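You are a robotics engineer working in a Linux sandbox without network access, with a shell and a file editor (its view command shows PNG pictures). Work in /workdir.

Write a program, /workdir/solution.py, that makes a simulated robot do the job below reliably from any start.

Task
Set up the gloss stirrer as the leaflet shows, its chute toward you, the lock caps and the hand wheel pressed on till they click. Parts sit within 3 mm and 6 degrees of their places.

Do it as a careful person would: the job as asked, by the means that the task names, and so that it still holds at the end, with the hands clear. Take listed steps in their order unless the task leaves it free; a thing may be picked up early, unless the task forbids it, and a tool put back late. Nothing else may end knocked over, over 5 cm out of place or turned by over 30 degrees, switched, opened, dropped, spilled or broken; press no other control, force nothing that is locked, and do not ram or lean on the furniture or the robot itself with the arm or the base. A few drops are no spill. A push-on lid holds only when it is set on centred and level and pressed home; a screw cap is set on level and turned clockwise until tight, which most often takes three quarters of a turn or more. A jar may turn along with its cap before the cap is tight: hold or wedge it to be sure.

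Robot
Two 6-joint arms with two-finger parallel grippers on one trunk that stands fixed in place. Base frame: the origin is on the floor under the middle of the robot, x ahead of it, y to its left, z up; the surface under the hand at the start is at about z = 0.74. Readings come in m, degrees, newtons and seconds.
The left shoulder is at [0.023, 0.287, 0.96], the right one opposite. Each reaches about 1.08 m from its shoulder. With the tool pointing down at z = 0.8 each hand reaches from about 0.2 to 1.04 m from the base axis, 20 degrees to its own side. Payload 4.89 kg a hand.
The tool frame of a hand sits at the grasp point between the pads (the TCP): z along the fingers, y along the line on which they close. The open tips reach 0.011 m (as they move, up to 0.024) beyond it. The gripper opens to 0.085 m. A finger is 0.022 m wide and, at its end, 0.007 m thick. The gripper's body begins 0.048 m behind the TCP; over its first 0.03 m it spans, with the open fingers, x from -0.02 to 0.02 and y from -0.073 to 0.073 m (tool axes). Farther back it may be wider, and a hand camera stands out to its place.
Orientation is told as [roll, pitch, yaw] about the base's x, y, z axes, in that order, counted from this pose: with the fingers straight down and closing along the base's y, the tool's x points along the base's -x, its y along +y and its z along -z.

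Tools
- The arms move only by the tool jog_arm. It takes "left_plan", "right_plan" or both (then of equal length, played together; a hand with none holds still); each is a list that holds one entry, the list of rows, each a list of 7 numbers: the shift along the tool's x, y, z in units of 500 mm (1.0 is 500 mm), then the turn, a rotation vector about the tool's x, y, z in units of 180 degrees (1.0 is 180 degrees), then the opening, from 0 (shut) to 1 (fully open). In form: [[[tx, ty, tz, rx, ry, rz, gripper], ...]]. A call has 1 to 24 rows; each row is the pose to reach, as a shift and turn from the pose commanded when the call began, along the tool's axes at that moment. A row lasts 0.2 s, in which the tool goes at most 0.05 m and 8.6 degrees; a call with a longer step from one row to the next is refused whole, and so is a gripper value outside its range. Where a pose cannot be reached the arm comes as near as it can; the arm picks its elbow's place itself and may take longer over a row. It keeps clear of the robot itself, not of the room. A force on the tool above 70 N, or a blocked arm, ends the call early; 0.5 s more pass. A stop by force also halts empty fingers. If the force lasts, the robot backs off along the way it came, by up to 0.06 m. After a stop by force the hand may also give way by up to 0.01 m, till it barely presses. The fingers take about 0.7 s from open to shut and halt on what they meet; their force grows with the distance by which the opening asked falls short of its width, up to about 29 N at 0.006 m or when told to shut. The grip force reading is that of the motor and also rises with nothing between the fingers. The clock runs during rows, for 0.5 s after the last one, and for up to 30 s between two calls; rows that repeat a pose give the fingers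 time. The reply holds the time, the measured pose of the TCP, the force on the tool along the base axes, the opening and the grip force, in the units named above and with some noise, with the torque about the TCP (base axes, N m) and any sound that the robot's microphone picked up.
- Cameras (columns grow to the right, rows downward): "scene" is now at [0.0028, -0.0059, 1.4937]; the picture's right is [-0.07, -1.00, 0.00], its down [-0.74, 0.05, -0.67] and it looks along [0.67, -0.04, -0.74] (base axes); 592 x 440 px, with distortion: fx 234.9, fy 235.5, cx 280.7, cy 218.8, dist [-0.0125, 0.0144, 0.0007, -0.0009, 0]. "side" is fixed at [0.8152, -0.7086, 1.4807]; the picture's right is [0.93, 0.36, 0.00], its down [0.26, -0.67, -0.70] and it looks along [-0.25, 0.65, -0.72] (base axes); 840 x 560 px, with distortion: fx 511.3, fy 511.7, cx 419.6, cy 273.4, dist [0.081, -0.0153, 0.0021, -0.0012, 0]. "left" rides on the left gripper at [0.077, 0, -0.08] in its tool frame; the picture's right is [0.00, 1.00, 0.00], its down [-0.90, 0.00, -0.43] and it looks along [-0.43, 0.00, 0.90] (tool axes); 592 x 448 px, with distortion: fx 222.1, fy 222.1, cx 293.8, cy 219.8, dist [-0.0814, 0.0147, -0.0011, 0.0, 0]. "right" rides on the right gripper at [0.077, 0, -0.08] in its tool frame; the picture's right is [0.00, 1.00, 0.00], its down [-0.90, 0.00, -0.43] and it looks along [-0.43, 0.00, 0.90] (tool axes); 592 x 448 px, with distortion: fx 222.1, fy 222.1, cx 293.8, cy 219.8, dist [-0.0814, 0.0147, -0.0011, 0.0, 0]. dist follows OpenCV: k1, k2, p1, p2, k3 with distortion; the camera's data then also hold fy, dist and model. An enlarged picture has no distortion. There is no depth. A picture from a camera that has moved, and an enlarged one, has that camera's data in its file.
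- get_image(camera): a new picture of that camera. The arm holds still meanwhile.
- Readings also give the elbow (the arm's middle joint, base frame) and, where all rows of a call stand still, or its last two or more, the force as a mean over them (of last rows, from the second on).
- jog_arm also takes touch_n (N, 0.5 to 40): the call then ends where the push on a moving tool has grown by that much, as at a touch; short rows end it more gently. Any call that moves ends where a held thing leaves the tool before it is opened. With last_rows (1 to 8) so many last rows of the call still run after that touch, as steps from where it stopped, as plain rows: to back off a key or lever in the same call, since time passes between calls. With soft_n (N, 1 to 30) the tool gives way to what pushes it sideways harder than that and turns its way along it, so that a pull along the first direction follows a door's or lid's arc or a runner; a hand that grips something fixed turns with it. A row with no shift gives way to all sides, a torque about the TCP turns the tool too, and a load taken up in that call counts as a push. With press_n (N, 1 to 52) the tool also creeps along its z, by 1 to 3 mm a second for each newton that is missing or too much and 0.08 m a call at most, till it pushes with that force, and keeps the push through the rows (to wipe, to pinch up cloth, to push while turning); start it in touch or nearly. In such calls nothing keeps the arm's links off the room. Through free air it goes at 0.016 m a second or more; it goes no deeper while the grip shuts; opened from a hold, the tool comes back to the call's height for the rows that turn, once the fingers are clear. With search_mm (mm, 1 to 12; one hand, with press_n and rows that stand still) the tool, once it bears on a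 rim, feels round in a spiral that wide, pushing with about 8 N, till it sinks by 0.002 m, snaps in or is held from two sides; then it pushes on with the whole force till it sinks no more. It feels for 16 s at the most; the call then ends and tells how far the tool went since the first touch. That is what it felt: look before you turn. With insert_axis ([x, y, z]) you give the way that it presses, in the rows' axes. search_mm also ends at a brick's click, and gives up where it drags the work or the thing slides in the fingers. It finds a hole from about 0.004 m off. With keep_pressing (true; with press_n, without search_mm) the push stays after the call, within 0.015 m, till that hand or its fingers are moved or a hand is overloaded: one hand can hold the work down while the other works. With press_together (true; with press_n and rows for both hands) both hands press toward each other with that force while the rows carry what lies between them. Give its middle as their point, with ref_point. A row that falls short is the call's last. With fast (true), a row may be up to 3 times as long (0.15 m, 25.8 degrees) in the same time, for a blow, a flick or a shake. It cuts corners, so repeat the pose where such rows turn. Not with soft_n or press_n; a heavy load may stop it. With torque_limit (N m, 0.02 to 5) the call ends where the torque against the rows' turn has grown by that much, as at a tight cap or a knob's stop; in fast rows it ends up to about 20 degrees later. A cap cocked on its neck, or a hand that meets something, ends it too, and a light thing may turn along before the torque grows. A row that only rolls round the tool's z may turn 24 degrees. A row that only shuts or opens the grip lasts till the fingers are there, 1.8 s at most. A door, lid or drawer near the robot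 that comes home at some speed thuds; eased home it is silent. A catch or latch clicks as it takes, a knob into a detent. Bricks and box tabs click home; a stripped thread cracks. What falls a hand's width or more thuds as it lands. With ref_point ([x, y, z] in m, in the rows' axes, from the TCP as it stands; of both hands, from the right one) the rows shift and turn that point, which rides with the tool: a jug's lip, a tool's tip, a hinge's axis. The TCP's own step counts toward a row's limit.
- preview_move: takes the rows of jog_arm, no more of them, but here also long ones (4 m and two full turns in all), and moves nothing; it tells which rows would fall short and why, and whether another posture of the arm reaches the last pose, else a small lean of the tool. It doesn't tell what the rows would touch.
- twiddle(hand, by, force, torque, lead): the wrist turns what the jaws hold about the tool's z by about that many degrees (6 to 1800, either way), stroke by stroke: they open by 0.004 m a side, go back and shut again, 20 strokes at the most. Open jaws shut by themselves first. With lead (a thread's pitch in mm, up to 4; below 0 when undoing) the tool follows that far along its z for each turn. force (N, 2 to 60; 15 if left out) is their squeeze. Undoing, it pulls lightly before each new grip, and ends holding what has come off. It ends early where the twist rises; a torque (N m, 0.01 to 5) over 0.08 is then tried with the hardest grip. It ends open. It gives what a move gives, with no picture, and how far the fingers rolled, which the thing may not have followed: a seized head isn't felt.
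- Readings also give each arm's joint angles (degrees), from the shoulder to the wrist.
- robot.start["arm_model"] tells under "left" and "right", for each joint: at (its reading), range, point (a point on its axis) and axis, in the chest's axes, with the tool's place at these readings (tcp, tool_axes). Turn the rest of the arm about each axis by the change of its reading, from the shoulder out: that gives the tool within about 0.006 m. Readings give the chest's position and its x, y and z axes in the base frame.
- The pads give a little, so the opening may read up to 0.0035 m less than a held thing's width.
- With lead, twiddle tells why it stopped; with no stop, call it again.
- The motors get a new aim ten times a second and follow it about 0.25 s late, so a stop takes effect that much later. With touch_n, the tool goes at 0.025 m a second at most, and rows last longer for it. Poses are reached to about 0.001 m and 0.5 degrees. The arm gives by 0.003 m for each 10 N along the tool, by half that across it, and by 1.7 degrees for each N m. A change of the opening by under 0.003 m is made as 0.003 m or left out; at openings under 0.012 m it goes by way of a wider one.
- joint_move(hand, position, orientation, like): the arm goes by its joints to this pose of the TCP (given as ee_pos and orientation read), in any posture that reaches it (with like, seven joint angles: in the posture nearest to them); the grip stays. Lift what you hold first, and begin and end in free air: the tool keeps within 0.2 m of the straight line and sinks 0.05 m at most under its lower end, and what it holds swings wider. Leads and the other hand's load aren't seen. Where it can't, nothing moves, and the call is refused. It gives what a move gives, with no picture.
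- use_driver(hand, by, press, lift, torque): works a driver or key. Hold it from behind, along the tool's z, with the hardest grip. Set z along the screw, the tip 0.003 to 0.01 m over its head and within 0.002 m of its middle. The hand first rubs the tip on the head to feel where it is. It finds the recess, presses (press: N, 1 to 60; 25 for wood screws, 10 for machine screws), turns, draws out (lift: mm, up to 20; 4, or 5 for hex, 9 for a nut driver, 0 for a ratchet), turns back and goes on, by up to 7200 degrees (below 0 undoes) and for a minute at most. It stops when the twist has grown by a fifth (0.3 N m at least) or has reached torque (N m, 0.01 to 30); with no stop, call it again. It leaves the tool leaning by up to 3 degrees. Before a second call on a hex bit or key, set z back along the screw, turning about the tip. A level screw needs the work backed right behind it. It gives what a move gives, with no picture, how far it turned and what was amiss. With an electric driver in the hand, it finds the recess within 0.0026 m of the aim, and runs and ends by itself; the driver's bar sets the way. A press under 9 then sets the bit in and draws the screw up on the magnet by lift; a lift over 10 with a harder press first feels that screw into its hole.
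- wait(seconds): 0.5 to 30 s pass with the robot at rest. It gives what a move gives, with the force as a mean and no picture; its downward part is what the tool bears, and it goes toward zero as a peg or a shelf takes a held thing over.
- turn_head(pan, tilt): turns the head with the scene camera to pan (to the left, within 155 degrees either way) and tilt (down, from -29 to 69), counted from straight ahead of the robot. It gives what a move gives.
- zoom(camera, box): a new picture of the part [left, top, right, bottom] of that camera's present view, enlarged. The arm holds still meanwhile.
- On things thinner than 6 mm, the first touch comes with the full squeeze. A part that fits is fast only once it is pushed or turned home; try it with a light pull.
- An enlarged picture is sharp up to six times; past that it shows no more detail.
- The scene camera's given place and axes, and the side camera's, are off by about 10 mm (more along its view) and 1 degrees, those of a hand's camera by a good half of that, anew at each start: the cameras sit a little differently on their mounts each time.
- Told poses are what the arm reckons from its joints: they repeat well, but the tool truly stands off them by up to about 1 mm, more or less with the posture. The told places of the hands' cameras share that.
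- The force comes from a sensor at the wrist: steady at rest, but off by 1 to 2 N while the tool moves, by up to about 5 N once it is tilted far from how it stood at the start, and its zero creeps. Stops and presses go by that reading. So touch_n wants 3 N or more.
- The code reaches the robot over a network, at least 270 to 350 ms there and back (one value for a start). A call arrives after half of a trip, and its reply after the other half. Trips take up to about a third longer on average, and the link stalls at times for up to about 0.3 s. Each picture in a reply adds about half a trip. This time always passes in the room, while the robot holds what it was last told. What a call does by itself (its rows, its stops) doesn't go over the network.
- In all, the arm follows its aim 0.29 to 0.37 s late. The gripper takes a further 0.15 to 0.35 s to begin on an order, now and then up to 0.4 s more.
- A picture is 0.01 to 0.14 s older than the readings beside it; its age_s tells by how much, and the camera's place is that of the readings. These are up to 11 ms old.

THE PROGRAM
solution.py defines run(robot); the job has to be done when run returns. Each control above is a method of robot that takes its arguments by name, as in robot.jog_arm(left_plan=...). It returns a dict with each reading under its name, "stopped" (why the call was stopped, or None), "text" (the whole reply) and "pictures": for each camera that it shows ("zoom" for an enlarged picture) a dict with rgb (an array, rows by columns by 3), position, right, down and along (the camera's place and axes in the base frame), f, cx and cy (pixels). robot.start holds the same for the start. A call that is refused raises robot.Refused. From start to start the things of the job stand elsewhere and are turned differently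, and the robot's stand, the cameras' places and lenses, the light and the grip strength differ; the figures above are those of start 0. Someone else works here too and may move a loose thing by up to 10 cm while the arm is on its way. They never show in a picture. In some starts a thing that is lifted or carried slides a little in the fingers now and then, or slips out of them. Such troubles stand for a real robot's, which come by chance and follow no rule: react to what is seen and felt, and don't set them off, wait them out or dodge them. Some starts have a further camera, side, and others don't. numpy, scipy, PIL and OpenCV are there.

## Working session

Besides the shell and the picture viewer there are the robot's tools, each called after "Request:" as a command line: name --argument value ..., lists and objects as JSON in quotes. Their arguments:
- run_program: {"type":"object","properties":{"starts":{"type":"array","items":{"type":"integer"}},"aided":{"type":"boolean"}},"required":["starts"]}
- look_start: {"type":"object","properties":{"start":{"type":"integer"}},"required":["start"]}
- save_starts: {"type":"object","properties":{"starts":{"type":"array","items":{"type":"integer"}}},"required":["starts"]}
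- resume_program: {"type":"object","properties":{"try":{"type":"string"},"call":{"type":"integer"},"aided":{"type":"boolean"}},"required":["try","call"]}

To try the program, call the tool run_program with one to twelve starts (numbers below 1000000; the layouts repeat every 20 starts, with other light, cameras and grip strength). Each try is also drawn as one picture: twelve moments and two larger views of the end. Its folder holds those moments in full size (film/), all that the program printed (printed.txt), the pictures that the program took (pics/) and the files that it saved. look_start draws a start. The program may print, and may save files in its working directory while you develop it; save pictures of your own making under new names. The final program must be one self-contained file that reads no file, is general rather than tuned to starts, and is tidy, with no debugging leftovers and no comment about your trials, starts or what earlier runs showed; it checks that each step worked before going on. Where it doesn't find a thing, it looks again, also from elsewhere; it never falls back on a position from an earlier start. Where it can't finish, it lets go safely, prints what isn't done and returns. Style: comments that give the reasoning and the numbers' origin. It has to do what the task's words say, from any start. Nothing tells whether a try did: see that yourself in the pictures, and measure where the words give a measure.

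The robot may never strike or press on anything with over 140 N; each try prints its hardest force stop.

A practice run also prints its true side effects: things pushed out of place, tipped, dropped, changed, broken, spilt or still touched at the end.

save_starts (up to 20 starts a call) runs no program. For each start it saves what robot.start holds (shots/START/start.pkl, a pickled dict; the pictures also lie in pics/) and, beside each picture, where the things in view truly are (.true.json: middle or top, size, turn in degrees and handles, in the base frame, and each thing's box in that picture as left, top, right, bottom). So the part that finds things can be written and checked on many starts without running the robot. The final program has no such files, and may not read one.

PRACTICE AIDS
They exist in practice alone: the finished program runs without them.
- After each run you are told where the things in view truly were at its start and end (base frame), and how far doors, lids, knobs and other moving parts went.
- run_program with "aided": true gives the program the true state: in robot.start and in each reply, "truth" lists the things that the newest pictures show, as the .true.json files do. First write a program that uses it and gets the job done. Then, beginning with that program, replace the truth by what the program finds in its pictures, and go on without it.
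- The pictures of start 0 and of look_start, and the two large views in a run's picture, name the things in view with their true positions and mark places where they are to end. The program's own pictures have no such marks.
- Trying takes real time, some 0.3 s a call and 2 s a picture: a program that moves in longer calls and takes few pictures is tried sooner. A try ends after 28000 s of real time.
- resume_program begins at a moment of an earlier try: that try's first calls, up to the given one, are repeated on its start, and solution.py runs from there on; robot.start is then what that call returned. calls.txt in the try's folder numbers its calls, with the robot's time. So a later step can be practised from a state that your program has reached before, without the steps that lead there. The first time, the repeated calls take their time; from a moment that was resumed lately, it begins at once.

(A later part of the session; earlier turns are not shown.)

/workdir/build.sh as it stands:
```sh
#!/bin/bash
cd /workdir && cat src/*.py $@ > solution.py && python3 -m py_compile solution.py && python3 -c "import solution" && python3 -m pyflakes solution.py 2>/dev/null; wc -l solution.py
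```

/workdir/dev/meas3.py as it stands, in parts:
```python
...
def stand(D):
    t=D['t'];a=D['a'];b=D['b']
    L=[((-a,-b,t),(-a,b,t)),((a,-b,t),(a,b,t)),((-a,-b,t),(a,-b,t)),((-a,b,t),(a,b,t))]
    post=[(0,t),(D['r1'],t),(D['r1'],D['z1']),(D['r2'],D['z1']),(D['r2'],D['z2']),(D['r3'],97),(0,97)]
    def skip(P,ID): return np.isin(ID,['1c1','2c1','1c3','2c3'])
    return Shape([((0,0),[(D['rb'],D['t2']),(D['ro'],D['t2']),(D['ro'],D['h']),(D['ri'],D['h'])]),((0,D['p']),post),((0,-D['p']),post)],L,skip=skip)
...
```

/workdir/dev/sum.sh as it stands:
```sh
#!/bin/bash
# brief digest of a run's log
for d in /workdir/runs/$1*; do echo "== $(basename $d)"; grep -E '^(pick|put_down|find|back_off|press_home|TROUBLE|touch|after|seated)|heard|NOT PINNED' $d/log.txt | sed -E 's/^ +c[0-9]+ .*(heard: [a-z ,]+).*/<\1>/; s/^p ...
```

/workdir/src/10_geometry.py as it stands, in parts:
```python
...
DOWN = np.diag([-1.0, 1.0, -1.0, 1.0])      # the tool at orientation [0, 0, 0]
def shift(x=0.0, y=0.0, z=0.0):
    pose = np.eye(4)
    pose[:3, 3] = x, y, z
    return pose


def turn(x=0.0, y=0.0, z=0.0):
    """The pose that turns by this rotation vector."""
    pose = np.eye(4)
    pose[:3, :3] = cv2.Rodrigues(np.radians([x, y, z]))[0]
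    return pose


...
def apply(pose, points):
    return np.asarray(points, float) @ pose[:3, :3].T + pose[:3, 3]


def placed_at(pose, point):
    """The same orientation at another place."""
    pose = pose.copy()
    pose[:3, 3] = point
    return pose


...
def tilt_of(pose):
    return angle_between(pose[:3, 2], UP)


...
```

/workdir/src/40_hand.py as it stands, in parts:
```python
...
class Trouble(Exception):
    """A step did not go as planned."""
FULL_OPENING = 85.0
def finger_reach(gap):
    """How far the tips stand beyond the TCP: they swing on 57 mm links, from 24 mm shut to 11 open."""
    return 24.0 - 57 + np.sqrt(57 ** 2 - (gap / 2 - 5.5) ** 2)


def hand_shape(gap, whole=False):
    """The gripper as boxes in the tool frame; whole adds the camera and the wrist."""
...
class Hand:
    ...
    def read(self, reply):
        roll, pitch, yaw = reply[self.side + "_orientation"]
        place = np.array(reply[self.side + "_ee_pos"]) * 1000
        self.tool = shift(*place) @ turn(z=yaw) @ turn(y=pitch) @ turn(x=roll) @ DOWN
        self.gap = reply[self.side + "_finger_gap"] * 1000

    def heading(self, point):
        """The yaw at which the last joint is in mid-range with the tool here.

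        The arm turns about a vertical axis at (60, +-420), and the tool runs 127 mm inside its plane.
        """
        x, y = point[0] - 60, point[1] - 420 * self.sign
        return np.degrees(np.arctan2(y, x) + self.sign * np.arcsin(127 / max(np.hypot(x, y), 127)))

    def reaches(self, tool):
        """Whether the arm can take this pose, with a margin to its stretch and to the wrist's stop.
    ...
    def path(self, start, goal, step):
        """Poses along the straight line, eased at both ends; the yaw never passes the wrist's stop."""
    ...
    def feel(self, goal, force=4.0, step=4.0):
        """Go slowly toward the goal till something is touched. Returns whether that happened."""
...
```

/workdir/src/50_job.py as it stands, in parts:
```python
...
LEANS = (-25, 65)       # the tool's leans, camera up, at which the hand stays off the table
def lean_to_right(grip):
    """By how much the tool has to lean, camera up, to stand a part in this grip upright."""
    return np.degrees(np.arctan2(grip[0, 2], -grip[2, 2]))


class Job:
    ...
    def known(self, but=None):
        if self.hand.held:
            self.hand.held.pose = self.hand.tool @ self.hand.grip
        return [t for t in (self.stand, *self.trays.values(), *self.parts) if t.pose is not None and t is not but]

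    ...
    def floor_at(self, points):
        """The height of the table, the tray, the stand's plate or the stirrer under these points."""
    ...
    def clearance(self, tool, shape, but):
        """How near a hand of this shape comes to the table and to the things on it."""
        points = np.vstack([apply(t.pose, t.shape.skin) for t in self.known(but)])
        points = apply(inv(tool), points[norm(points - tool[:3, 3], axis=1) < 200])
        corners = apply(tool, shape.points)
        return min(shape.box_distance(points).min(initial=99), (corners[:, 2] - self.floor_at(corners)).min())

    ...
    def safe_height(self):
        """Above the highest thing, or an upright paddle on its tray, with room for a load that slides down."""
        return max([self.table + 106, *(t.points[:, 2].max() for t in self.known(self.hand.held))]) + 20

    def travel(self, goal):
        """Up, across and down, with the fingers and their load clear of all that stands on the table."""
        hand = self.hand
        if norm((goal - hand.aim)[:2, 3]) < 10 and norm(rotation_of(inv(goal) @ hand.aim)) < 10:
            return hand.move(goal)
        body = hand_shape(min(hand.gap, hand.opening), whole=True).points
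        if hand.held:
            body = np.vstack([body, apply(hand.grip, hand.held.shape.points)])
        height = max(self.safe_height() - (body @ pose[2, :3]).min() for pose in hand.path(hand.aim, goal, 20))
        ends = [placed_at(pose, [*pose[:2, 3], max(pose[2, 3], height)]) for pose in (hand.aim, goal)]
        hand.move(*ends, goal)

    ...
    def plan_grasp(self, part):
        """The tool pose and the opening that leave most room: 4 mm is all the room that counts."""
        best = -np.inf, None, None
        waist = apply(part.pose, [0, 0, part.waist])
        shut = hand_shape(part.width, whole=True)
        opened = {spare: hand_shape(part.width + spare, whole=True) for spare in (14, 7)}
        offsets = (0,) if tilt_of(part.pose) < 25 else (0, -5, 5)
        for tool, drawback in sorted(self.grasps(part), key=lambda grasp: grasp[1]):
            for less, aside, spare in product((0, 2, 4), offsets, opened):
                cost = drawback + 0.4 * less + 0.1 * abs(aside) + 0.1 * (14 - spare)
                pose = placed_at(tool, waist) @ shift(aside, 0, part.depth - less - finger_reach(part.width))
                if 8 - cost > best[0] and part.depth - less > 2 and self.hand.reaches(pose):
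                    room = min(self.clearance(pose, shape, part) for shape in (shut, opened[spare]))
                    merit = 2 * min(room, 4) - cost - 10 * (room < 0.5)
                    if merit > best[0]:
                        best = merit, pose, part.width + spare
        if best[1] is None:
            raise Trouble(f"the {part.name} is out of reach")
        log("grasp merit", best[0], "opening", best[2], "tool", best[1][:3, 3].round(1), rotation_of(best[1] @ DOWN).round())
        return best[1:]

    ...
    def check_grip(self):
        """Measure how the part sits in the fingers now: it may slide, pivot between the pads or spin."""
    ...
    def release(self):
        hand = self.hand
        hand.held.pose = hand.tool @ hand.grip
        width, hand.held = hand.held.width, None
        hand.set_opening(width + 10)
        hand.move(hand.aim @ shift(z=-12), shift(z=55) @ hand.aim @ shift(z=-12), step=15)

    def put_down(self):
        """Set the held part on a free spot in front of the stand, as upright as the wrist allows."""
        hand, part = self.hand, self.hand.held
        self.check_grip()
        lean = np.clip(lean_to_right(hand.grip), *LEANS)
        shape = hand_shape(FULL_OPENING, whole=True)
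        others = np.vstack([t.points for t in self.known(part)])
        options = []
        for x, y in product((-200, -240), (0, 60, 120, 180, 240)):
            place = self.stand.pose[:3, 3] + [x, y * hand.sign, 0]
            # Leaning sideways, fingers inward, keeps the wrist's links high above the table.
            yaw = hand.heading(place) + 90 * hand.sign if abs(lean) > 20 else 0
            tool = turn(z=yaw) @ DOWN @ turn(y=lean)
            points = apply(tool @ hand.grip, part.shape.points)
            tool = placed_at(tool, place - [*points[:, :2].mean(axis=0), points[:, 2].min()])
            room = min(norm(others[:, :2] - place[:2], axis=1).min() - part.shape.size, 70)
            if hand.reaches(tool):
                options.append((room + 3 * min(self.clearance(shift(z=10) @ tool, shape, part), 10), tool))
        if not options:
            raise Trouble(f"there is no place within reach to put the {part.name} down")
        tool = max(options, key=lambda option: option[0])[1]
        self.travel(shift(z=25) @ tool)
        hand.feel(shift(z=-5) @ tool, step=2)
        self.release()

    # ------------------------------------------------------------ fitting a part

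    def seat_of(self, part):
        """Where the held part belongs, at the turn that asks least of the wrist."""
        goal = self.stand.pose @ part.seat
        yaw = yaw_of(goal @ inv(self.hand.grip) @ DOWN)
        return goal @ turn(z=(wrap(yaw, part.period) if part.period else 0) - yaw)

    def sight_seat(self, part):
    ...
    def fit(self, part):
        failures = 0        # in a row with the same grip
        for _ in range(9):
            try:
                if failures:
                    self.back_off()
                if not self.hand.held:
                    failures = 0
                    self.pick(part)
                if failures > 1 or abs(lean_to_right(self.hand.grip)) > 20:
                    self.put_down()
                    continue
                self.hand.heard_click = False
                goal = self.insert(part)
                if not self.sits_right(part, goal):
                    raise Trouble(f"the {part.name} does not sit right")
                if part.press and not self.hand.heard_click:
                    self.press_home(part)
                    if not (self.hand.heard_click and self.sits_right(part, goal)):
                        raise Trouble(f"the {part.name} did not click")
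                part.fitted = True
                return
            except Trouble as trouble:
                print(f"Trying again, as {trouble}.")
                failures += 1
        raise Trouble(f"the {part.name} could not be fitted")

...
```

Request:
run_program --starts '[22,26,23,25]' --aided true

```text
start 22: the program ran to its end; ended at 653 s after 266 calls; force stops 0; side effects: none; picture: runs/012_start22/film.png
truly, at the start (base frame, m): stirrer bowl middle [0.718, 0.265, 0.777], turned -91.0 degrees; stirring paddle middle [0.582, 0.227, 0.795], turned -91.0 degrees; stirrer lid middle [0.715, -0.252, 0.757], turned -84.0 degrees; shaft bushing middle [0.591, -0.286, 0.754], turned -84.0 degrees; glitter chute middle [0.553, 0.335, 0.757], turned 70.0 degrees; lock cap middle [0.575, -0.353, 0.754], turned -84.0 degrees; lock cap middle [0.627, -0.347, 0.754], turned -84.0 degrees; hand wheel middle [0.427, -0.145, 0.76], turned 71.0 degrees; bowl tray middle [0.668, 0.266, 0.751], turned -91.0 degrees; stirrer lid tray middle [0.663, -0.258, 0.746], turned -84.0 degrees; stirrer stand middle [0.638, 0.01, 0.789], turned -90.0 degrees; dishtowel middle [0.674, 0.626, 0.759], its own corners [[0.647, 0.711, 0.743], [0.567, 0.553, 0.743], [0.762, 0.535, 0.743], [0.71, 0.762, 0.743]], 31% lying open; stirrer leaflet middle [0.95, 0.012, 0.873], turned -90.0 degrees
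truly, at the end (base frame, m): stirrer bowl middle [0.639, 0.01, 0.787], turned -91.0 degrees; stirring paddle middle [0.639, 0.01, 0.809], turned -90.0 degrees; stirrer lid middle [0.639, 0.009, 0.827], turned -90.0 degrees; shaft bushing middle [0.639, 0.01, 0.838], turned -83.0 degrees; glitter chute middle [0.595, 0.009, 0.832], turned 106.0 degrees; lock cap middle [0.638, -0.073, 0.835], turned -83.0 degrees; lock cap middle [0.639, 0.093, 0.835], turned -81.0 degrees; hand wheel middle [0.639, 0.01, 0.869], turned -89.0 degrees; dishtowel middle [0.674, 0.626, 0.759], its own corners [[0.647, 0.711, 0.743], [0.567, 0.553, 0.743], [0.762, 0.535, 0.743], [0.71, 0.762, 0.743]], 31% lying open; bowl tray middle [0.668, 0.266, 0.751], turned -91.0 degrees; stirrer lid tray middle [0.663, -0.258, 0.746], turned -84.0 degrees
Trying again, as the left hand did not get where it should: stopped in row 5 (left hand): the held thing left the tool; the commanded pose is now the measured one.
The stirrer is set up.

start 26: the program ran to its end; ended at 557 s after 231 calls; force stops 0; side effects: none; picture: runs/012_start26/film.png
truly, at the start (base frame, m): stirrer bowl middle [0.765, 0.161, 0.777], turned -92.0 degrees; stirring paddle middle [0.628, 0.126, 0.795], turned -92.0 degrees; stirrer lid middle [0.755, -0.374, 0.757], turned -96.0 degrees; shaft bushing middle [0.626, -0.382, 0.754], turned -96.0 degrees; glitter chute middle [0.683, 0.356, 0.755], turned 18.0 degrees; lock cap middle [0.597, -0.445, 0.754], turned -96.0 degrees; lock cap middle [0.649, -0.45, 0.754], turned -96.0 degrees; hand wheel middle [0.613, -0.288, 0.764], turned 52.0 degrees; stirrer lid tray middle [0.703, -0.369, 0.746], turned -96.0 degrees; bowl tray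 middle [0.715, 0.163, 0.751], turned -92.0 degrees; stirrer stand middle [0.688, -0.09, 0.789], turned -90.0 degrees
truly, at the end (base frame, m): stirrer bowl middle [0.689, -0.09, 0.787], turned -92.0 degrees; stirring paddle middle [0.689, -0.09, 0.809], turned -90.0 degrees; stirrer lid middle [0.688, -0.09, 0.827], turned -90.0 degrees; shaft bushing middle [0.689, -0.09, 0.838], turned -91.0 degrees; glitter chute middle [0.644, -0.09, 0.832], turned -2.0 degrees; lock cap middle [0.688, -0.173, 0.835], turned -99.0 degrees; lock cap middle [0.688, -0.007, 0.835], turned -101.0 degrees; hand wheel middle [0.689, -0.09, 0.869], turned -91.0 degrees; dishtowel middle [0.724, 0.526, 0.759], its own corners [[0.697, 0.611, 0.743], [0.617, 0.453, 0.743], [0.812, 0.435, 0.743], [0.76, 0.662, 0.743]], 31% lying open; stirrer lid tray middle [0.703, -0.369, 0.746], turned -96.0 degrees
The stirrer is set up.

start 23: the program ran to its end; ended at 477 s after 204 calls; force stops 0; side effects: none; picture: runs/012_start23/film.png
truly, at the start (base frame, m): stirrer bowl middle [0.676, 0.255, 0.777], turned -93.0 degrees; stirring paddle middle [0.539, 0.222, 0.795], turned -93.0 degrees; stirrer lid middle [0.655, -0.305, 0.757], turned -94.0 degrees; shaft bushing middle [0.527, -0.316, 0.754], turned -94.0 degrees; glitter chute middle [0.49, 0.211, 0.767], turned -112.0 degrees; lock cap middle [0.5, -0.379, 0.754], turned -94.0 degrees; lock cap middle [0.552, -0.383, 0.754], turned -94.0 degrees; hand wheel middle [0.46, -0.118, 0.76], turned -43.0 degrees; stirrer lid tray middle [0.603, -0.301, 0.746], turned -94.0 degrees; bowl tray middle [0.626, 0.258, 0.751], turned -93.0 degrees; stirrer stand middle [0.588, 0.01, 0.789], turned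 -90.0 degrees; stirrer leaflet middle [0.888, 0.016, 0.873], turned -92.0 degrees
truly, at the end (base frame, m): stirrer bowl middle [0.588, 0.01, 0.787], turned -93.0 degrees; stirring paddle middle [0.588, 0.01, 0.809], turned -90.0 degrees; stirrer lid middle [0.588, 0.01, 0.827], turned -90.0 degrees; shaft bushing middle [0.588, 0.01, 0.838], turned -95.0 degrees; glitter chute middle [0.544, 0.01, 0.832], turned -112.0 degrees; lock cap middle [0.588, -0.073, 0.835], turned -94.0 degrees; lock cap middle [0.588, 0.093, 0.835], turned -94.0 degrees; hand wheel middle [0.588, 0.01, 0.869], turned -91.0 degrees; stirrer lid tray middle [0.603, -0.301, 0.746], turned -94.0 degrees; dishtowel middle [0.624, 0.626, 0.759], its own corners [[0.597, 0.711, 0.743], [0.518, 0.553, 0.743], [0.712, 0.535, 0.743], [0.66, 0.762, 0.743]], 31% lying open; bowl tray middle [0.626, 0.258, 0.751], turned -93.0 degrees
The stirrer is set up.

start 25: the program ran to its end; ended at 458 s after 201 calls; force stops 0; side effects: none; picture: runs/012_start25/film.png
truly, at the start (base frame, m): stirrer bowl middle [0.736, 0.216, 0.777], turned -97.0 degrees; stirring paddle middle [0.598, 0.193, 0.795], turned -97.0 degrees; stirrer lid middle [0.761, -0.36, 0.757], turned -97.0 degrees; shaft bushing middle [0.632, -0.364, 0.754], turned -97.0 degrees; glitter chute middle [0.612, 0.368, 0.757], turned -83.0 degrees; lock cap middle [0.601, -0.426, 0.754], turned -97.0 degrees; lock cap middle [0.653, -0.432, 0.754], turned -97.0 degrees; hand wheel middle [0.608, -0.286, 0.764], turned -122.0 degrees; bowl tray middle [0.687, 0.222, 0.751], turned -97.0 degrees; stirrer lid tray middle [0.709, -0.354, 0.746], turned -97.0 degrees
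truly, at the end (base frame, m): stirrer bowl middle [0.689, -0.04, 0.787], turned -97.0 degrees; stirring paddle middle [0.689, -0.04, 0.809], turned -90.0 degrees; stirrer lid middle [0.689, -0.04, 0.827], turned -90.0 degrees; shaft bushing middle [0.689, -0.04, 0.838], turned -98.0 degrees; glitter chute middle [0.644, -0.04, 0.832], turned -83.0 degrees; lock cap middle [0.688, -0.123, 0.835], turned -99.0 degrees; lock cap middle [0.688, 0.043, 0.835], turned -100.0 degrees; hand wheel middle [0.689, -0.04, 0.869], turned -90.0 degrees; stirrer lid tray middle [0.709, -0.354, 0.746], turned -97.0 degrees; dishtowel middle [0.724, 0.576, 0.759], its own corners [[0.697, 0.661, 0.743], [0.617, 0.503, 0.743], [0.812, 0.485, 0.743], [0.76, 0.712, 0.743]], 31% lying open
The stirrer is set up.
```

```bash
cd /workdir && dev/sum.sh 012 300; grep -h calibrated runs/012*/log.txt; grep -n -B6 -A45 'left the tool' runs/012_start22/log.txt | cut -c1-260 | head -90
```

```text
== 012_start22
;bowl c37;T 0.78;seated [ 0.29 -0.36 0.4 ] 0.0 0.1
paddle c55;T 0.5;seated [ 0.52 -0.18 0.15] 0.0 -0.07
lid c74;T -0.25;seated [-0.27 0.1 -0.2 ] 0.0 0.05
left lock cap c95;T 1.24;press 8 1.04;<heard: snap>;press 12 -0.16;seated [0.07 0.02 0.16] 0.0 -0.0
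right lock cap c116;T 9.25;search 1.56;press 8 1.16;<heard: snap>;press 12 0.06;seated [-0.29 -1.05 0.22] 0.0 -0.12
bushing c139;T 0.63;seated [-0.1 0.3 0.32] 0.0 -0.1
hand wheel c158;T 0.83;press 8 0.53;press 12 0.43;press 16 0.23;<heard: snap>;press 20 -0.67;seated [ 0.72 1.1 -0.27] 0.0 0.55
chute c181;put_down c189
chute c194; NOT PINNED;put_down c203;<heard: thud >;TROUBLE in put_down the left hand did not get where it should: stopped in row 5 (left hand): the held thing left the tool; the commanded pose is now the measured one;back_off c206
chute c208;find chute c208;put_down c223
chute c230; NOT PINNED;put_down c239
chute c245; NOT PINNED;T 0.04;seated [ 0.82 -0.44 0.29] 0.0 -0.3;

== 012_start23
;bowl c38;T 0.76;seated [ 0.21 -0.37 0.33] 0.0 0.11
paddle c56;T 0.73;seated [0.14 0.31 0.17] 0.0 0.37
lid c73;T -0.3;seated [-0.3 0.14 -0.19] 0.0 -0.12
left lock cap c93;T 1.09;<heard: snap>;press 8 0.08;seated [0.36 0.08 0.17] 0.0 -0.1
right lock cap c114;T 1.61;<heard: snap>;press 8 0.31;seated [-0.1 -0.25 -0.04] 0.0 0.4
bushing c135;T 0.7;seated [-0.2 -0.07 0.22] 0.0 -0.1
hand wheel c156;T 0.79;press 8 0.49;press 12 0.39;press 16 0.19;<heard: snap>;press 20 -1.01;seated [ 0.26 0.65 -0.3 ] 0.0 -0.91
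chute c179;T 0.18;seated [ 0.56 -0.01 0.08] 0.0 -0.24;

== 012_start25
;bowl c37;T 0.61;seated [-0.25 -0.52 0.37] 0.0 0.0
paddle c55; NOT PINNED;T 0.45;seated [-0.53 -0.33 0.2 ] 0.0 179.91
lid c72;T -0.13;seated [ 0.34 -0.3 -0.12] 0.0 -0.03
left lock cap c93;T 9.03;<heard: snap >;search -0.24;seated [-0.01 -0.29 -0.12] 0.0 -0.09
right lock cap c114;T 1.02;press 8 0.92;<heard: snap>;press 12 0.12;seated [-0.11 0.07 -0.09] 0.0 0.0
bushing c137;T 0.65;seated [ 0.54 -0.37 0.39] 0.0 -0.09
hand wheel c154;T 0.79;press 8 0.59;press 12 0.29;press 16 0.19;<heard: snap>;press 20 -0.61;seated [ 0.92 0.19 -0.32] 0.0 -0.37
chute c178; NOT PINNED;T -0.06;seated [-0.35 0.16 0.26] 0.0 -0.11;

== 012_start26
;bowl c38;T -0.43;seated [ 0.49 0.18 -0.25] 0.0 0.0
paddle c56;T -0.13;seated [-0.43 -0.19 -0.4 ] 0.01 -0.19
lid c74;T -0.27;seated [-0.01 0.14 -0.27] 0.0 0.45
left lock cap c95;T 1.62;press 8 1.42;<heard: snap>;press 12 0.42;seated [0.24 0.09 0.23] 0.0 -0.2
right lock cap c115;T 1.3;<heard: snap>;press 8 0.3;seated [0.24 0.15 0.26] 0.0 -0.2
bushing c137;T 0.38;seated [0.15 0.1 0.34] 0.0 0.2
hand wheel c155;T 0.82;press 8 0.42;press 12 0.32;press 16 0.32;<heard: snap>;press 20 -0.78;seated [ 0.45 0.17 -0.2 ] 0.0 -1.02
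chute c178;put_down c190
chute c197; NOT PINNED;put_down c206
chute c212;T -1.13;seated [ 0.52 -0.46 -0.53] 0.0 -128.14;

calibrated [-3.32 -4.1   6.65] [-0.5  -0.06 -0.36] [637.07   9.68 739.7 ] -0.08 5 5
calibrated [ 0.11 -4.41 13.  ] [-0.41  0.29 -0.12] [637.64  11.47 739.46] 0.09 5 5
calibrated [-1.81  2.1  15.74] [-0.18 -0.47 -0.56] [587.64  10.13 739.63] 0.05 5 5
calibrated [-2.77  0.74  7.71] [ 0.2   0.92 -0.41] [588.72  10.18 739.44] -0.04 5 5
calibrated [-2.63 -3.11  3.89] [0.25 0.08 0.18] [687.56 -39.68 739.63] 0.02 5 5
calibrated [  0.     1.44 -22.63] [-0.05 -0.08  0.1 ] [688.08 -38.83 739.38] -0.05 5 5
calibrated [  0.21   3.33 -11.33] [-0.1  -0.2   0.07] [687.93 -89.36 738.81] 0.18 5 5
calibrated [-5.59 -3.58  0.81] [ 0.32  0.58 -0.25] [688.63 -89.81 739.91] 0.24 5 5
216-grasp merit 6.68 opening 46 tool [440.4  29.3 768.4] [  -0.   -0. -113.]
217-  c201 t490 {'touch_n': 4.0} [440.3  29.3 768.5] F [0.6, -0.8, 0.9] gap 46.1 
218-  c202 t492 {} [440.3  29.3 768.5] F [0.3, -0.9, 0.9] gap 30.8 
219-put_down c203
220- m71 CHUTE 0.8 [431.1   8.3 771.4] tilt 67.2 yaw 65.1 d [-0.22  0.39  0.79] 0.3s
221-    pinned by [-0.15 -0.34 -0.34] to [430.97   7.97 771.08]
222:  c206 t502 {} [442.6  23.4 942.3] F [0.3, -0.6, 0.4] gap 0.0 heard: thud | stopped in row 5 (left hand): the held thing left the tool; the commanded pose is now the measured one
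223:TROUBLE in put_down the left hand did not get where it should: stopped in row 5 (left hand): the held thing left the tool; the commanded pose is now the measured one
224-back_off c206
225-  c207 t504 {} [442.6  23.5 942.3] F [0.1, -1.2, 0.8] gap 0.0 
226-pick chute c208
227-find chute c208
228-survey c208
229- m72 BOWL_TRAY 0.82 [665.5 265.7 740. ] tilt 0.0 yaw -1.1 d [ 18.54 -25.63   0.53] 0.7s
230- m73 CHUTE 0.8 [588.1 351.4 762.1] tilt 93.2 yaw -91.8 d [9.46 0.77 2.48] 0.5s
231- m74 CHUTE 0.48 [745.5 501.5 744.1] tilt 56.4 yaw 82.5 d [-3.93 -0.28 -2.17] 0.4s
232- m75 CHUTE 0.33 [753.2 496.7 739.6] tilt 64.5 yaw 99.8 d [ 4.1  -3.64 -6.41] 0.6s
233- m76 CHUTE 0.49 [761.1 172.6 751.4] tilt 67.5 yaw -94.7 d [-8.32 -3.9  -1.52] 0.5s
234- m77 CHUTE 0.77 [676.5 537.4 752.9] tilt 64.9 yaw -5.3 d [-6.89  8.19  4.6 ] 0.5s
235- m78 CHUTE 0.49 [637.9  89.3 835.2] tilt 69.0 yaw -63.5 d [-12.16  15.58   0.95] 0.9s
236- m79 CHUTE 0.5 [571.1 533.2 745.9] tilt 60.6 yaw 46.7 d [-9.64  3.13 -1.33] 0.5s
237- m80 CHUTE 0.4 [572.  533.8 744.1] tilt 63.3 yaw 41.2 d [ 2.72 -0.69 -2.47] 0.6s
238- m81 CHUTE 0.55 [352.7  32.  766.2] tilt 177.3 yaw -89.8 d [-1.3   0.24 -3.86] 0.6s
239- m82 CHUTE 0.71 [352.4  32.6 769.6] tilt 179.8 yaw 105.7 d [0.19 0.17 3.4 ] 0.7s
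240-grasp merit -22.58 opening 46 tool [351.7  31.5 762.3] [ -13.   -7. -120.]
241- m83 CHUTE 0.58 [352.6  32.5 769.8] tilt 179.5 yaw 134.9 d [ 0.17 -0.34  0.25] 0.6s
242-    pinned by [-0.17 -0.36 -0.12] to [352.46  32.1  769.72]
243-grasp merit -22.33 opening 46 tool [351.8  31.  762.4] [ -13.   -7. -120.]
244-  c220 t539 {'touch_n': 4.0} [352.   31.2 763.2] F [0.1, -0.7, 1.9] gap 46.4 stopped in row 15 (left hand): the force on the tool changed by as much as was asked; the commanded pose now lies on the row's line, as far along as the tool got
245-  c222 t543 {} [352.1  30.9 765. ] F [1.0, -1.4, 3.8] gap 31.1 
246-put_down c223
247- m84 CHUTE 0.55 [352.3  32.5 794. ] tilt 178.7 yaw 129.7 d [-0.19 -0.08  0.3 ] 0.3s
248-    pinned by [-0.27 -0.59 -0.15] to [352.04  31.95 793.87]
249-  c227 t559 {} [443.2  20.5 783.8] F [0.2, 0.9, 1.0] gap 31.1 
250-  c228 t563 {'touch_n': 4.0} [443.3  20.4 759.5] F [1.2, 0.3, 1.5] gap 31.1 stopped in row 15 (left hand): the force on the tool changed by as much as was asked; the commanded pose now lies on the row's line, as far along as the tool got
251-  c229 t565 {} [443.3  20.4 759.5] F [0.9, 0.4, 1.1] gap 42.5 
252-pick chute c230
253-grasp merit 5.07 opening 46 tool [431.6   2.6 771.1] [ 14. -22.  55.]
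254-  c232 t575 {} [432.3   2.4 839.9] F [0.5, -0.3, 0.9] gap 46.4 
255- m85 CHUTE 0.8 [451.5  36.4 746. ] tilt 65.6 yaw -124.0 d [ 6.34 13.45 -6.96] 0.6s
256-    NOT PINNED
257-grasp merit 7.04 opening 46 tool [437.   15.4 769.1] [  7. -10.  54.]
258-grasp merit 7.04 opening 46 tool [437.   15.4 769.1] [  7. -10.  54.]
259- m86 CHUTE 0.8 [451.6  36.6 746. ] tilt 65.5 yaw -124.0 d [ 0.05  0.23 -0.05] 0.6s
260-    pinned by [0.01 0.01 0.05] to [451.56  36.58 746.02]
261-grasp merit 7.04 opening 46 tool [437.   15.7 769.1] [  7. -10.  54.]
262-  c237 t586 {'touch_n': 4.0} [437.6  15.8 769.1] F [0.2, -0.2, 1.5] gap 46.4 
263-  c238 t588 {} [437.6  15.9 769. ] F [-0.1, -0.2, 1.7] gap 31.7 
264-put_down c239
265- m87 CHUTE 0.8 [451.   37.  771.4] tilt 66.0 yaw -123.9 d [-0.57  0.43 -0.22] 0.3s
266-    pinned by [-0.13 -0.24  0.01] to [450.89  36.75 771.4 ]
267-  c243 t602 {'touch_n': 4.0} [443.5  20.  773. ] F [0.6, -0.2, 2.3] gap 31.7 stopped in row 15 (left hand): the force on the tool changed by as much as was asked; the commanded pose now lies on the row's line, as far along as the tool got
268-  c244 t604 {} [443.5  20.  773. ] F [0.6, 0.1, 1.6] gap 42.5 
```

View /workdir/runs/012_start22/film.png

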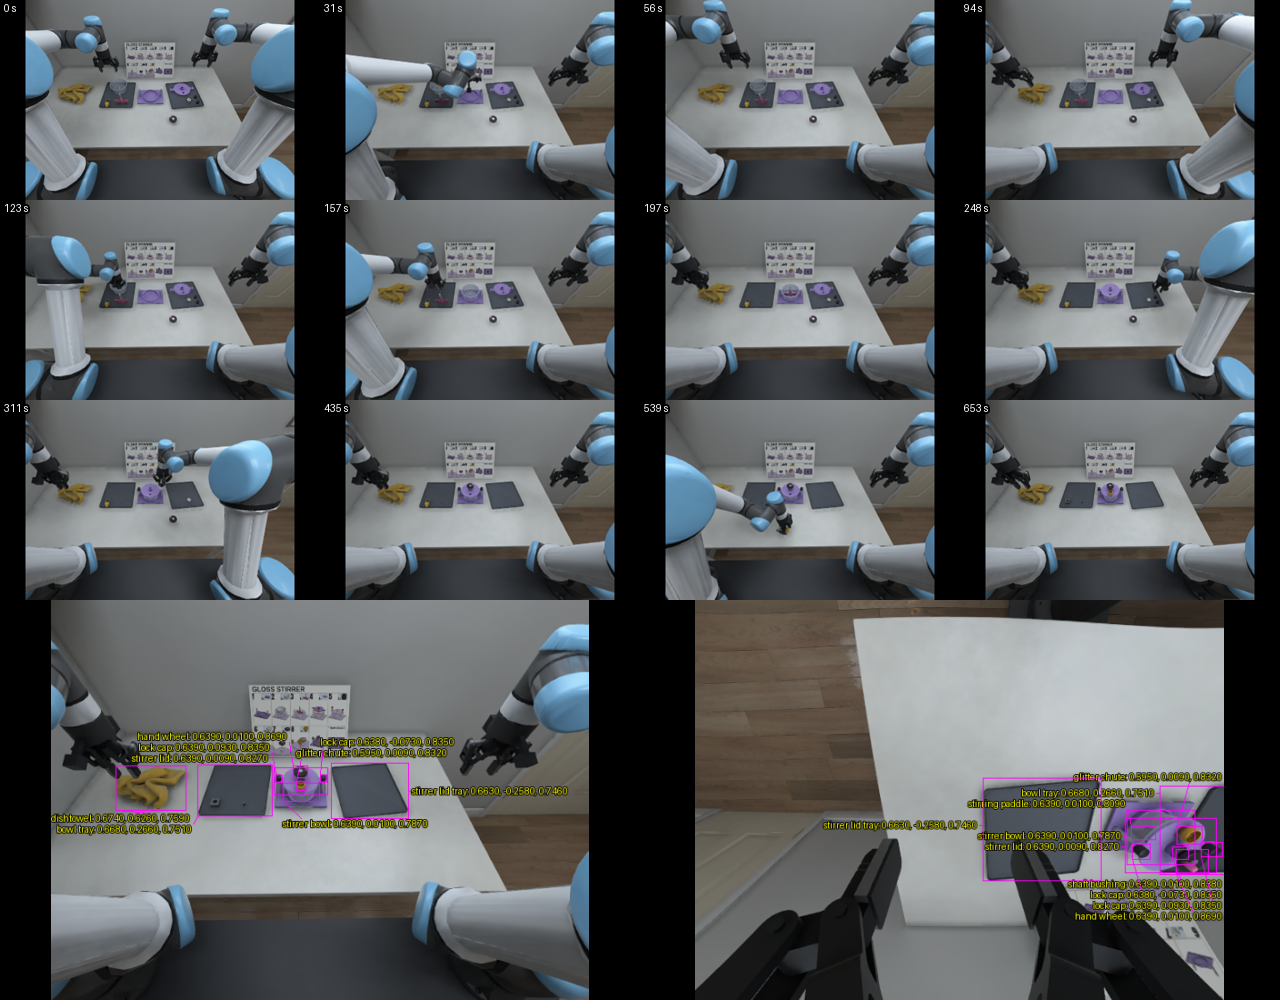

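```bash
cd /workdir && sed -n '/^pick chute c181/,/^put_down c203/p' runs/012_start22/log.txt | cut -c1-200; echo; sed -n '/^pick chute c178/,$p' runs/012_start26/log.txt | cut -c1-200; echo;  sed -n '/^pick right lock cap/,/^pick bushing/p' runs/012_start22/log.txt | cut -c1-200; sed -n '/^pick left lock cap/,/^pick right/p' runs/012_start25/log.txt | cut -c1-200
```

```text
pick chute c181
grasp merit 1.33 opening 46 tool [555.9 334.5 774.1] [0. 0. 0.]
 m67 CHUTE 0.69 [538.3 334.2 750.6] tilt 67.2 yaw 0.3 d [ 0.48 -0.21 -0.91] 0.6s
    pinned by [-0.41  0.05  0.69] to [537.89 334.2  751.29]
grasp merit 1.14 opening 46 tool [556.1 334.3 773.6] [0. 0. 0.]
  c187 t447 {'touch_n': 4.0} [556.6 334.  773.8] F [0.1, -0.5, 1.0] gap 46.4 
  c188 t449 {} [556.6 334.  773.8] F [0.4, -0.5, 1.1] gap 30.8 
put_down c189
 m68 CHUTE 0.47 [537.6 333.5 776. ] tilt 69.6 yaw 0.9 d [-0.19  0.01 -0.62] 0.3s
  c192 t462 {'touch_n': 4.0} [435.    8.  773.3] F [0.2, -0.3, 1.5] gap 30.8 stopped in row 16 (left hand): the force on the tool changed by as much as was asked; the commanded pose now lies on the ro
  c193 t464 {} [435.    8.  773.3] F [0.2, -0.2, 1.1] gap 41.9 
pick chute c194
grasp merit 7.48 opening 46 tool [443.2  20.7 775. ] [-15.  21.  49.]
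 m69 CHUTE 0.74 [431.5   9.1 745.4] tilt 67.4 yaw 65.1 d [ 0.39 11.57 -4.82] 0.6s
    NOT PINNED
grasp merit 6.68 opening 46 tool [440.6  30.3 768.1] [  -0.   -0. -113.]
grasp merit 6.68 opening 46 tool [440.6  30.3 768.1] [  -0.   -0. -113.]
 m70 CHUTE 0.82 [431.3   8.3 746.1] tilt 67.3 yaw 64.9 d [-0.11 -0.8   0.68] 0.4s
    pinned by [-0.01 -0.23 -0.3 ] to [431.32   8.06 745.79]
grasp merit 6.68 opening 46 tool [440.4  29.3 768.4] [  -0.   -0. -113.]
  c201 t490 {'touch_n': 4.0} [440.3  29.3 768.5] F [0.6, -0.8, 0.9] gap 46.1 
  c202 t492 {} [440.3  29.3 768.5] F [0.3, -0.9, 0.9] gap 30.8 
put_down c203

pick chute c178
grasp merit -28.18 opening 46 tool [681.8 358.1 760. ] [ 16.  -4. 150.]
 m69 CHUTE 0.6 [682.7 356.7 769.2] tilt 178.7 yaw -45.1 d [-0.49 -0.61  1.9 ] 0.6s
    pinned by [-1.13  0.6  -0.95] to [681.55 357.33 768.23]
grasp merit -26.28 opening 46 tool [680.6 357.9 760.9] [ 16.  -4. 150.]
  c186 t446 {'touch_n': 4.0} [680.9 357.8 763. ] F [-0.1, 1.0, 1.0] gap 45.6 stopped in row 15 (left hand): the force on the tool changed by as much as was asked; the commanded pose now lies on the ro
  c188 t449 {} [681.3 357.3 764.9] F [-0.7, 0.2, 2.7] gap 31.2 
put_down c190
 m70 CHUTE 0.56 [682.9 356.2 794.9] tilt 178.7 yaw -57.3 d [ 1.09 -0.6   1.07] 0.3s
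    pinned by [-1.09  0.51 -0.53] to [681.83 356.74 794.37]
  c195 t468 {'touch_n': 4.0} [495.8 -80.5 759.3] F [-3.6, 4.2, 2.1] gap 30.9 stopped in row 16 (left hand): the force on the tool changed by as much as was asked; the commanded pose now lies on the ro
  c196 t470 {} [495.8 -80.5 759.3] F [-3.4, 4.3, 1.4] gap 42.0 
pick chute c197
grasp merit 4.17 opening 46 tool [482.7 -98.6 771.6] [ 15. -21.  51.]
  c199 t480 {} [482.7 -98.4 839.1] F [-0.7, -0.8, -1.3] gap 45.9 
 m71 CHUTE 0.84 [508.2 -65.5 745.1] tilt 65.6 yaw -123.6 d [11.4  12.24 -6.6 ] 0.6s
    NOT PINNED
grasp merit 6.86 opening 46 tool [495.2 -84.2 768.4] [ 0.  0. 55.]
grasp merit 6.86 opening 46 tool [495.2 -84.2 768.4] [ 0.  0. 55.]
 m72 CHUTE 0.88 [508.2 -65.6 745.2] tilt 65.6 yaw -123.7 d [ 0.03 -0.14  0.12] 0.6s
    pinned by [ 0.    0.03 -0.06] to [508.24 -65.57 745.15]
grasp merit 6.86 opening 46 tool [495.3 -84.3 768.5] [ 0.  0. 55.]
  c204 t492 {'touch_n': 4.0} [495.3 -84.4 768.2] F [-0.3, 0.1, -0.2] gap 45.9 
  c205 t494 {} [495.4 -84.5 768.2] F [-0.3, 0.4, -0.1] gap 31.5 
put_down c206
 m73 CHUTE 0.78 [508.2 -65.8 770.3] tilt 66.0 yaw -123.7 d [-0.43  0.03  0.06] 0.3s
    pinned by [-0.07 -0.07 -0.14] to [508.1  -65.85 770.18]
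  c210 t508 {'touch_n': 4.0} [495.3 -81.7 770.1] F [-2.7, 5.3, 1.4] gap 31.5 stopped in row 16 (left hand): the force on the tool changed by as much as was asked; the commanded pose now lies on the ro
  c211 t510 {} [495.2 -81.7 770.1] F [-3.5, 5.1, 1.1] gap 42.3 
pick chute c212
grasp merit 8.0 opening 46 tool [488.2 -90.6 778. ] [ 1. -0.  0.]
 m74 CHUTE 0.84 [488.2 -89.7 739.2] tilt 0.0 yaw -128.1 d [-0.27  0.44 -0.71] 0.6s
    pinned by [-0.17 -0.02  0.35] to [488.06 -89.7  739.55]
grasp merit 8.0 opening 46 tool [488.1 -89.7 777.6] [0. 0. 0.]
  c217 t526 {'touch_n': 4.0} [488.2 -90.  777.5] F [0.4, -0.2, 0.0] gap 46.5 
  c218 t528 {} [488.1 -90.  777.7] F [0.3, 0.0, 0.7] gap 32.1 
insert chute c219
 m75 CHUTE_HOLE 0.93 [644.3 -89.8 816.5] tilt 0.0 yaw -128.1 d [-0.09  0.43 -0.  ] 0.1s
 m76 CHUTE 0.79 [722.9 -90.1 908.4] tilt 0.4 yaw -128.2 d [ 0.67 -0.07 -0.35] 0.4s
    pinned by [-0.26  0.12  0.17] to [722.61 -90.03 908.54]
  c224 t540 {'touch_n': 4.0} [643.7 -89.8 869.2] F [0.2, -0.7, -0.1] gap 32.1 
 m77 CHUTE 0.75 [644.2 -90.1 830.8] tilt 0.4 yaw -128.1 d [-0.06 -0.19 -0.11] 0.4s
    pinned by [-0.16  0.15  0.05] to [643.99 -89.91 830.83]
  c227 t545 {'touch_n': 4.0} [643.4 -89.8 853.7] F [0.2, -0.4, 1.0] gap 32.1 stopped in row 8 (left hand): the force on the tool changed by as much as was asked; the commanded pose now lies on the row
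touch at -1.13
  c228 t547 {} [643.4 -89.8 853.7] F [0.2, -0.3, 0.3] gap 41.7 
 m78 CHUTE 0.95 [643.9 -89.9 815.5] tilt 0.0 yaw -128.1 d [-0.45 -0.13 -1.05] 0.2s
    pinned by [-0.24  0.01  0.52] to [643.62 -89.93 815.98]
seated [ 0.52 -0.46 -0.53] 0.0 -128.14

pick right lock cap c116
grasp merit 7.2 opening 36 tool [ 575.4 -351.7  771.8] [0. 0. 0.]
 m51 CAP 0.92 [ 575.  -351.4  743.3] tilt 0.1 yaw -0.0 d [-0.39  0.24 -0.16] 0.3s
    pinned by [-0.07 -0.01  0.08] to [ 574.94 -351.37  743.38]
grasp merit 7.83 opening 36 tool [ 574.9 -351.4  771.1] [ 0. -0.  0.]
  c121 t298 {'touch_n': 4.0} [ 574.9 -351.4  771.4] F [0.3, 0.5, 0.0] gap 35.6 
  c122 t300 {} [ 574.8 -351.4  771.3] F [0.2, 0.4, 0.0] gap 21.6 
insert right lock cap c123
 m52 POST_TIP 0.94 [637.7 -71.2 824.5] tilt 0.0 yaw -0.1 d [ 0.43  0.43 -0.  ] 0.1s
 m53 CAP 0.86 [713.2 -71.3 879.5] tilt 0.8 yaw 0.0 d [0.04 1.09 0.27] 0.2s
    pinned by [ 0.11 -0.1  -0.14] to [713.28 -71.45 879.34]
  c128 t313 {'touch_n': 4.0} [637.9 -72.7 870.4] F [0.1, 0.5, 0.1] gap 21.6 
 m54 CAP 0.9 [637.8 -71.5 842.8] tilt 0.9 yaw -0.0 d [-0.45 -0.17  0.18] 0.3s
    pinned by [ 0.06 -0.1  -0.09] to [637.85 -71.64 842.7 ]
  c131 t317 {'touch_n': 4.0} [638.  -72.4 861.4] F [-0.8, 0.0, -0.1] gap 21.6 stopped in row 6 (right hand): the force on the tool changed by as much as was asked; the commanded pose now lies on the r
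touch at 9.25
 m55 CAP 0.88 [637.8 -71.5 833.8] tilt 0.7 yaw -0.1 d [-0.38 -0.43  0.05] 0.3s
    pinned by [ 0.01 -0.09 -0.03] to [637.86 -71.59 833.73]
  c133 t325 {'press_n': 10, 'search_mm': 3} [636.8 -73.7 853.6] F [0.3, 0.5, 1.9] gap 21.6 the right tool went since the first touch: [-0.001, -0.0013, 0.0004] | stopped in row 5 (right hand): it sank
after search 1.56
  c134 t327 {'press_n': 8} [637.1 -73.4 853.2] F [-1.0, -0.2, 8.9] gap 21.6 
after press 8 1.16
  c135 t329 {'press_n': 12} [637.2 -73.7 852.1] F [-2.0, -0.7, 10.9] gap 21.6 heard: snap
after press 12 0.06
  c136 t332 {} [637.2 -73.6 852.2] F [0.0, 0.2, 0.0] gap 31.7 
 m56 CAP 0.96 [637.3 -72.3 824.9] tilt 0.1 yaw -0.1 d [-0.4  -1.05  0.44] 0.1s
    pinned by [ 0.12 -0.   -0.22] to [637.43 -72.27 824.68]
seated [-0.29 -1.05  0.22] 0.0 -0.12
pick bushing c139
pick left lock cap c93
grasp merit 7.2 opening 36 tool [ 653.5 -431.6  771.6] [ 0. -0.  0.]
 m47 CAP 0.96 [ 653.2 -431.   743. ] tilt 0.2 yaw 0.0 d [-0.37  0.59 -0.4 ] 0.3s
    pinned by [-0.14 -0.01  0.2 ] to [ 653.08 -431.06  743.17]
grasp merit 7.6 opening 36 tool [ 653.1 -431.1  770.9] [ 0. -0.  0.]
  c98 t250 {'touch_n': 4.0} [ 653.  -430.6  771.3] F [-0.3, 0.5, 0.3] gap 36.5 
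  c99 t252 {} [ 652.9 -430.6  771.2] F [-0.6, 0.4, 0.2] gap 21.6 
insert left lock cap c100
 m48 POST_TIP 0.94 [688.1  44.4 824.4] tilt 0.0 yaw -0.1 d [ 0.28  0.49 -0.  ] 0.1s
 m49 CAP 0.88 [769.1  44.3 879.2] tilt 0.9 yaw 0.1 d [-0.03  1.1  -0.27] 0.2s
    pinned by [-0.08 -0.09  0.13] to [768.97  44.16 879.35]
  c106 t266 {'touch_n': 4.0} [688.2  43.4 871. ] F [-0.2, 0.6, 0.3] gap 21.6 
 m50 CAP 0.79 [688.4  44.7 842.9] tilt 1.2 yaw 0.1 d [ 0.15 -0.09 -0.02] 0.2s
    pinned by [-0.   -0.13  0.01] to [688.4   44.58 842.93]
  c109 t270 {'touch_n': 4.0} [688.4  43.2 861.5] F [-0.4, -0.5, 0.6] gap 21.6 stopped in row 6 (right hand): the force on the tool changed by as much as was asked; the commanded pose now lies on the r
touch at 9.03
 m51 CAP 0.78 [688.3  44.5 833.6] tilt 1.0 yaw 0.1 d [-0.14 -0.05  0.21] 0.3s
    pinned by [ 0.09 -0.13 -0.11] to [688.39  44.38 833.52]
  c111 t274 {'press_n': 10, 'search_mm': 3} [688.1  43.2 852.2] F [-0.2, -0.6, 1.8] gap 21.6 the right tool went since the first touch: [-0.0002, -0.0001, -0.0092] | heard: snap | stopped in row 5 (ri
after search -0.24
  c112 t276 {} [688.1  43.2 852.2] F [-0.4, 0.2, 0.9] gap 31.6 
 m52 CAP 0.97 [688.1  44.1 824.1] tilt 0.1 yaw -0.1 d [ 0.03 -0.29 -0.23] 0.1s
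    pinned by [-0.04 -0.01  0.12] to [688.05  44.11 824.26]
seated [-0.01 -0.29 -0.12] 0.0 -0.09
pick right lock cap c114
```

```bash
cd /workdir && cat > dev/ed.py <<'EOF'
def sub(fn, a, b):
    fn={'G':'10_geometry','P':'20_parts','V':'30_vision','H':'40_hand','J':'50_job'}[fn]; fn='/workdir/src/%s.py'%fn
    s=open(fn).read(); assert s.count(a)==1, (fn,s.count(a),a); open(fn,'w').write(s.replace(a,b))
EOF
python3 - <<'EOF'
exec(open('/workdir/dev/ed.py').read())
sub('J','''        body = hand_shape(min(hand.gap, hand.opening), whole=True).points
        if hand.held:
            body = np.vstack([body, apply(hand.grip, hand.held.shape.points)])
        height = max(self.safe_height() - (body @ pose[2, :3]).min() for pose in hand.path(hand.aim, goal, 20))
''','''        body, path = hand_shape(min(hand.gap, hand.opening), whole=True).points, hand.path(hand.aim, goal, 20)
        if hand.held:
            # A load is carried no higher than need be: over the small parts, and over what is within 110 mm.
            body = np.vstack([body, apply(hand.grip, hand.held.shape.points[::4])])
            others = np.vstack([t.points[::3] for t in self.known(hand.held)])
            height = -np.inf
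            for pose in path:
                corners = apply(pose, body)
                near = norm(corners[:, None, :2] - others[:, :2], axis=2) < 110
                under = np.where(near, others[:, 2], 0).max(axis=1).clip(self.table + 40)
                height = max(height, pose[2, 3] + (under + 20 - corners[:, 2]).max())
        else:
            height = max(self.safe_height() - (body @ pose[2, :3]).min() for pose in path)
''')
sub('J','''        offsets = (0,) if tilt_of(part.pose) < 25 else (0, -5, 5)
''','''        # A part that is not upright is not fitted from this grip, so the fingers may reach well round it.
        deepest, offsets = (part.depth, [0]) if tilt_of(part.pose) < 25 else (10, [0, -5, 5])
''')
sub('J','''            for less, aside, spare in product((0, 2, 4), offsets, opened):
                cost = drawback + 0.4 * less + 0.1 * abs(aside) + 0.1 * (14 - spare)
                pose = placed_at(tool, waist) @ shift(aside, 0, part.depth - less - finger_reach(part.width))
                if 8 - cost > best[0] and part.depth - less > 2 and self.hand.reaches(pose):
''','''            least = 2 if tilt_of(part.pose) < 155 else 0
            for depth, aside, spare in product(np.arange(deepest, least - 0.1, -2), offsets, opened):
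                cost = drawback + 0.4 * (deepest - depth) + 0.1 * abs(aside) + 0.1 * (14 - spare)
                pose = placed_at(tool, waist) @ shift(aside, 0, depth - finger_reach(part.width))
                if 8 - cost > best[0] and self.hand.reaches(pose):
''')
a=open('/workdir/src/50_job.py').read()
i,j=a.index('    def put_down(self):'),a.index('    # ------------------------------------------------------------ fitting a part')
sub('J',a[i:j],'''    def put_down(self):
        """Set the held part on a free spot, as upright as the wrist allows; a tray keeps it from rolling away."""
        hand, part = self.hand, self.hand.held
        self.check_grip()
        lean = np.clip(lean_to_right(hand.grip), *LEANS)
        shape = hand_shape(FULL_OPENING, whole=True)
        others = np.vstack([t.points for t in self.known(part)])
        places = [apply(self.stand.pose, [-200, y * hand.sign, 0]) for y in (0, 80, 160, 240)]
        if self.trays[hand.sign].pose is not None:
            places += [apply(self.trays[hand.sign].pose, [x, y, 0]) for x in (10, 45, -30) for y in (0, -35, 35)]
        options = []
        for place in places:
            place[2] = self.floor_at(place)
            # Leaning sideways, fingers inward, keeps the wrist's links high above the table.
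            yaw = hand.heading(place) + 90 * hand.sign if abs(lean) > 20 else 0
            tool = turn(z=yaw) @ DOWN @ turn(y=lean)
            points = apply(tool @ hand.grip, part.shape.points)
            tool = placed_at(tool, place - [*points[:, :2].mean(axis=0), points[:, 2].min()])
            room = min(norm(others[:, :2] - place[:2], axis=1).min() - part.shape.size, 60)
            if hand.reaches(tool):
                merit = room + 3 * min(self.clearance(shift(z=10) @ tool, shape, part), 10)
                options.append((merit + 40 * (place[2] > self.table), tool))
        if not options:
            raise Trouble(f"there is no place within reach to put the {part.name} down")
        tool = max(options, key=lambda option: option[0])[1]
        self.travel(shift(z=25) @ tool)
        hand.feel(shift(z=-5) @ tool, step=2)
        self.release()

''')
sub('J','for _ in range(9):','for _ in range(12):')
EOF
./build.sh dev/hook.py
```

```text
1325 solution.py
```

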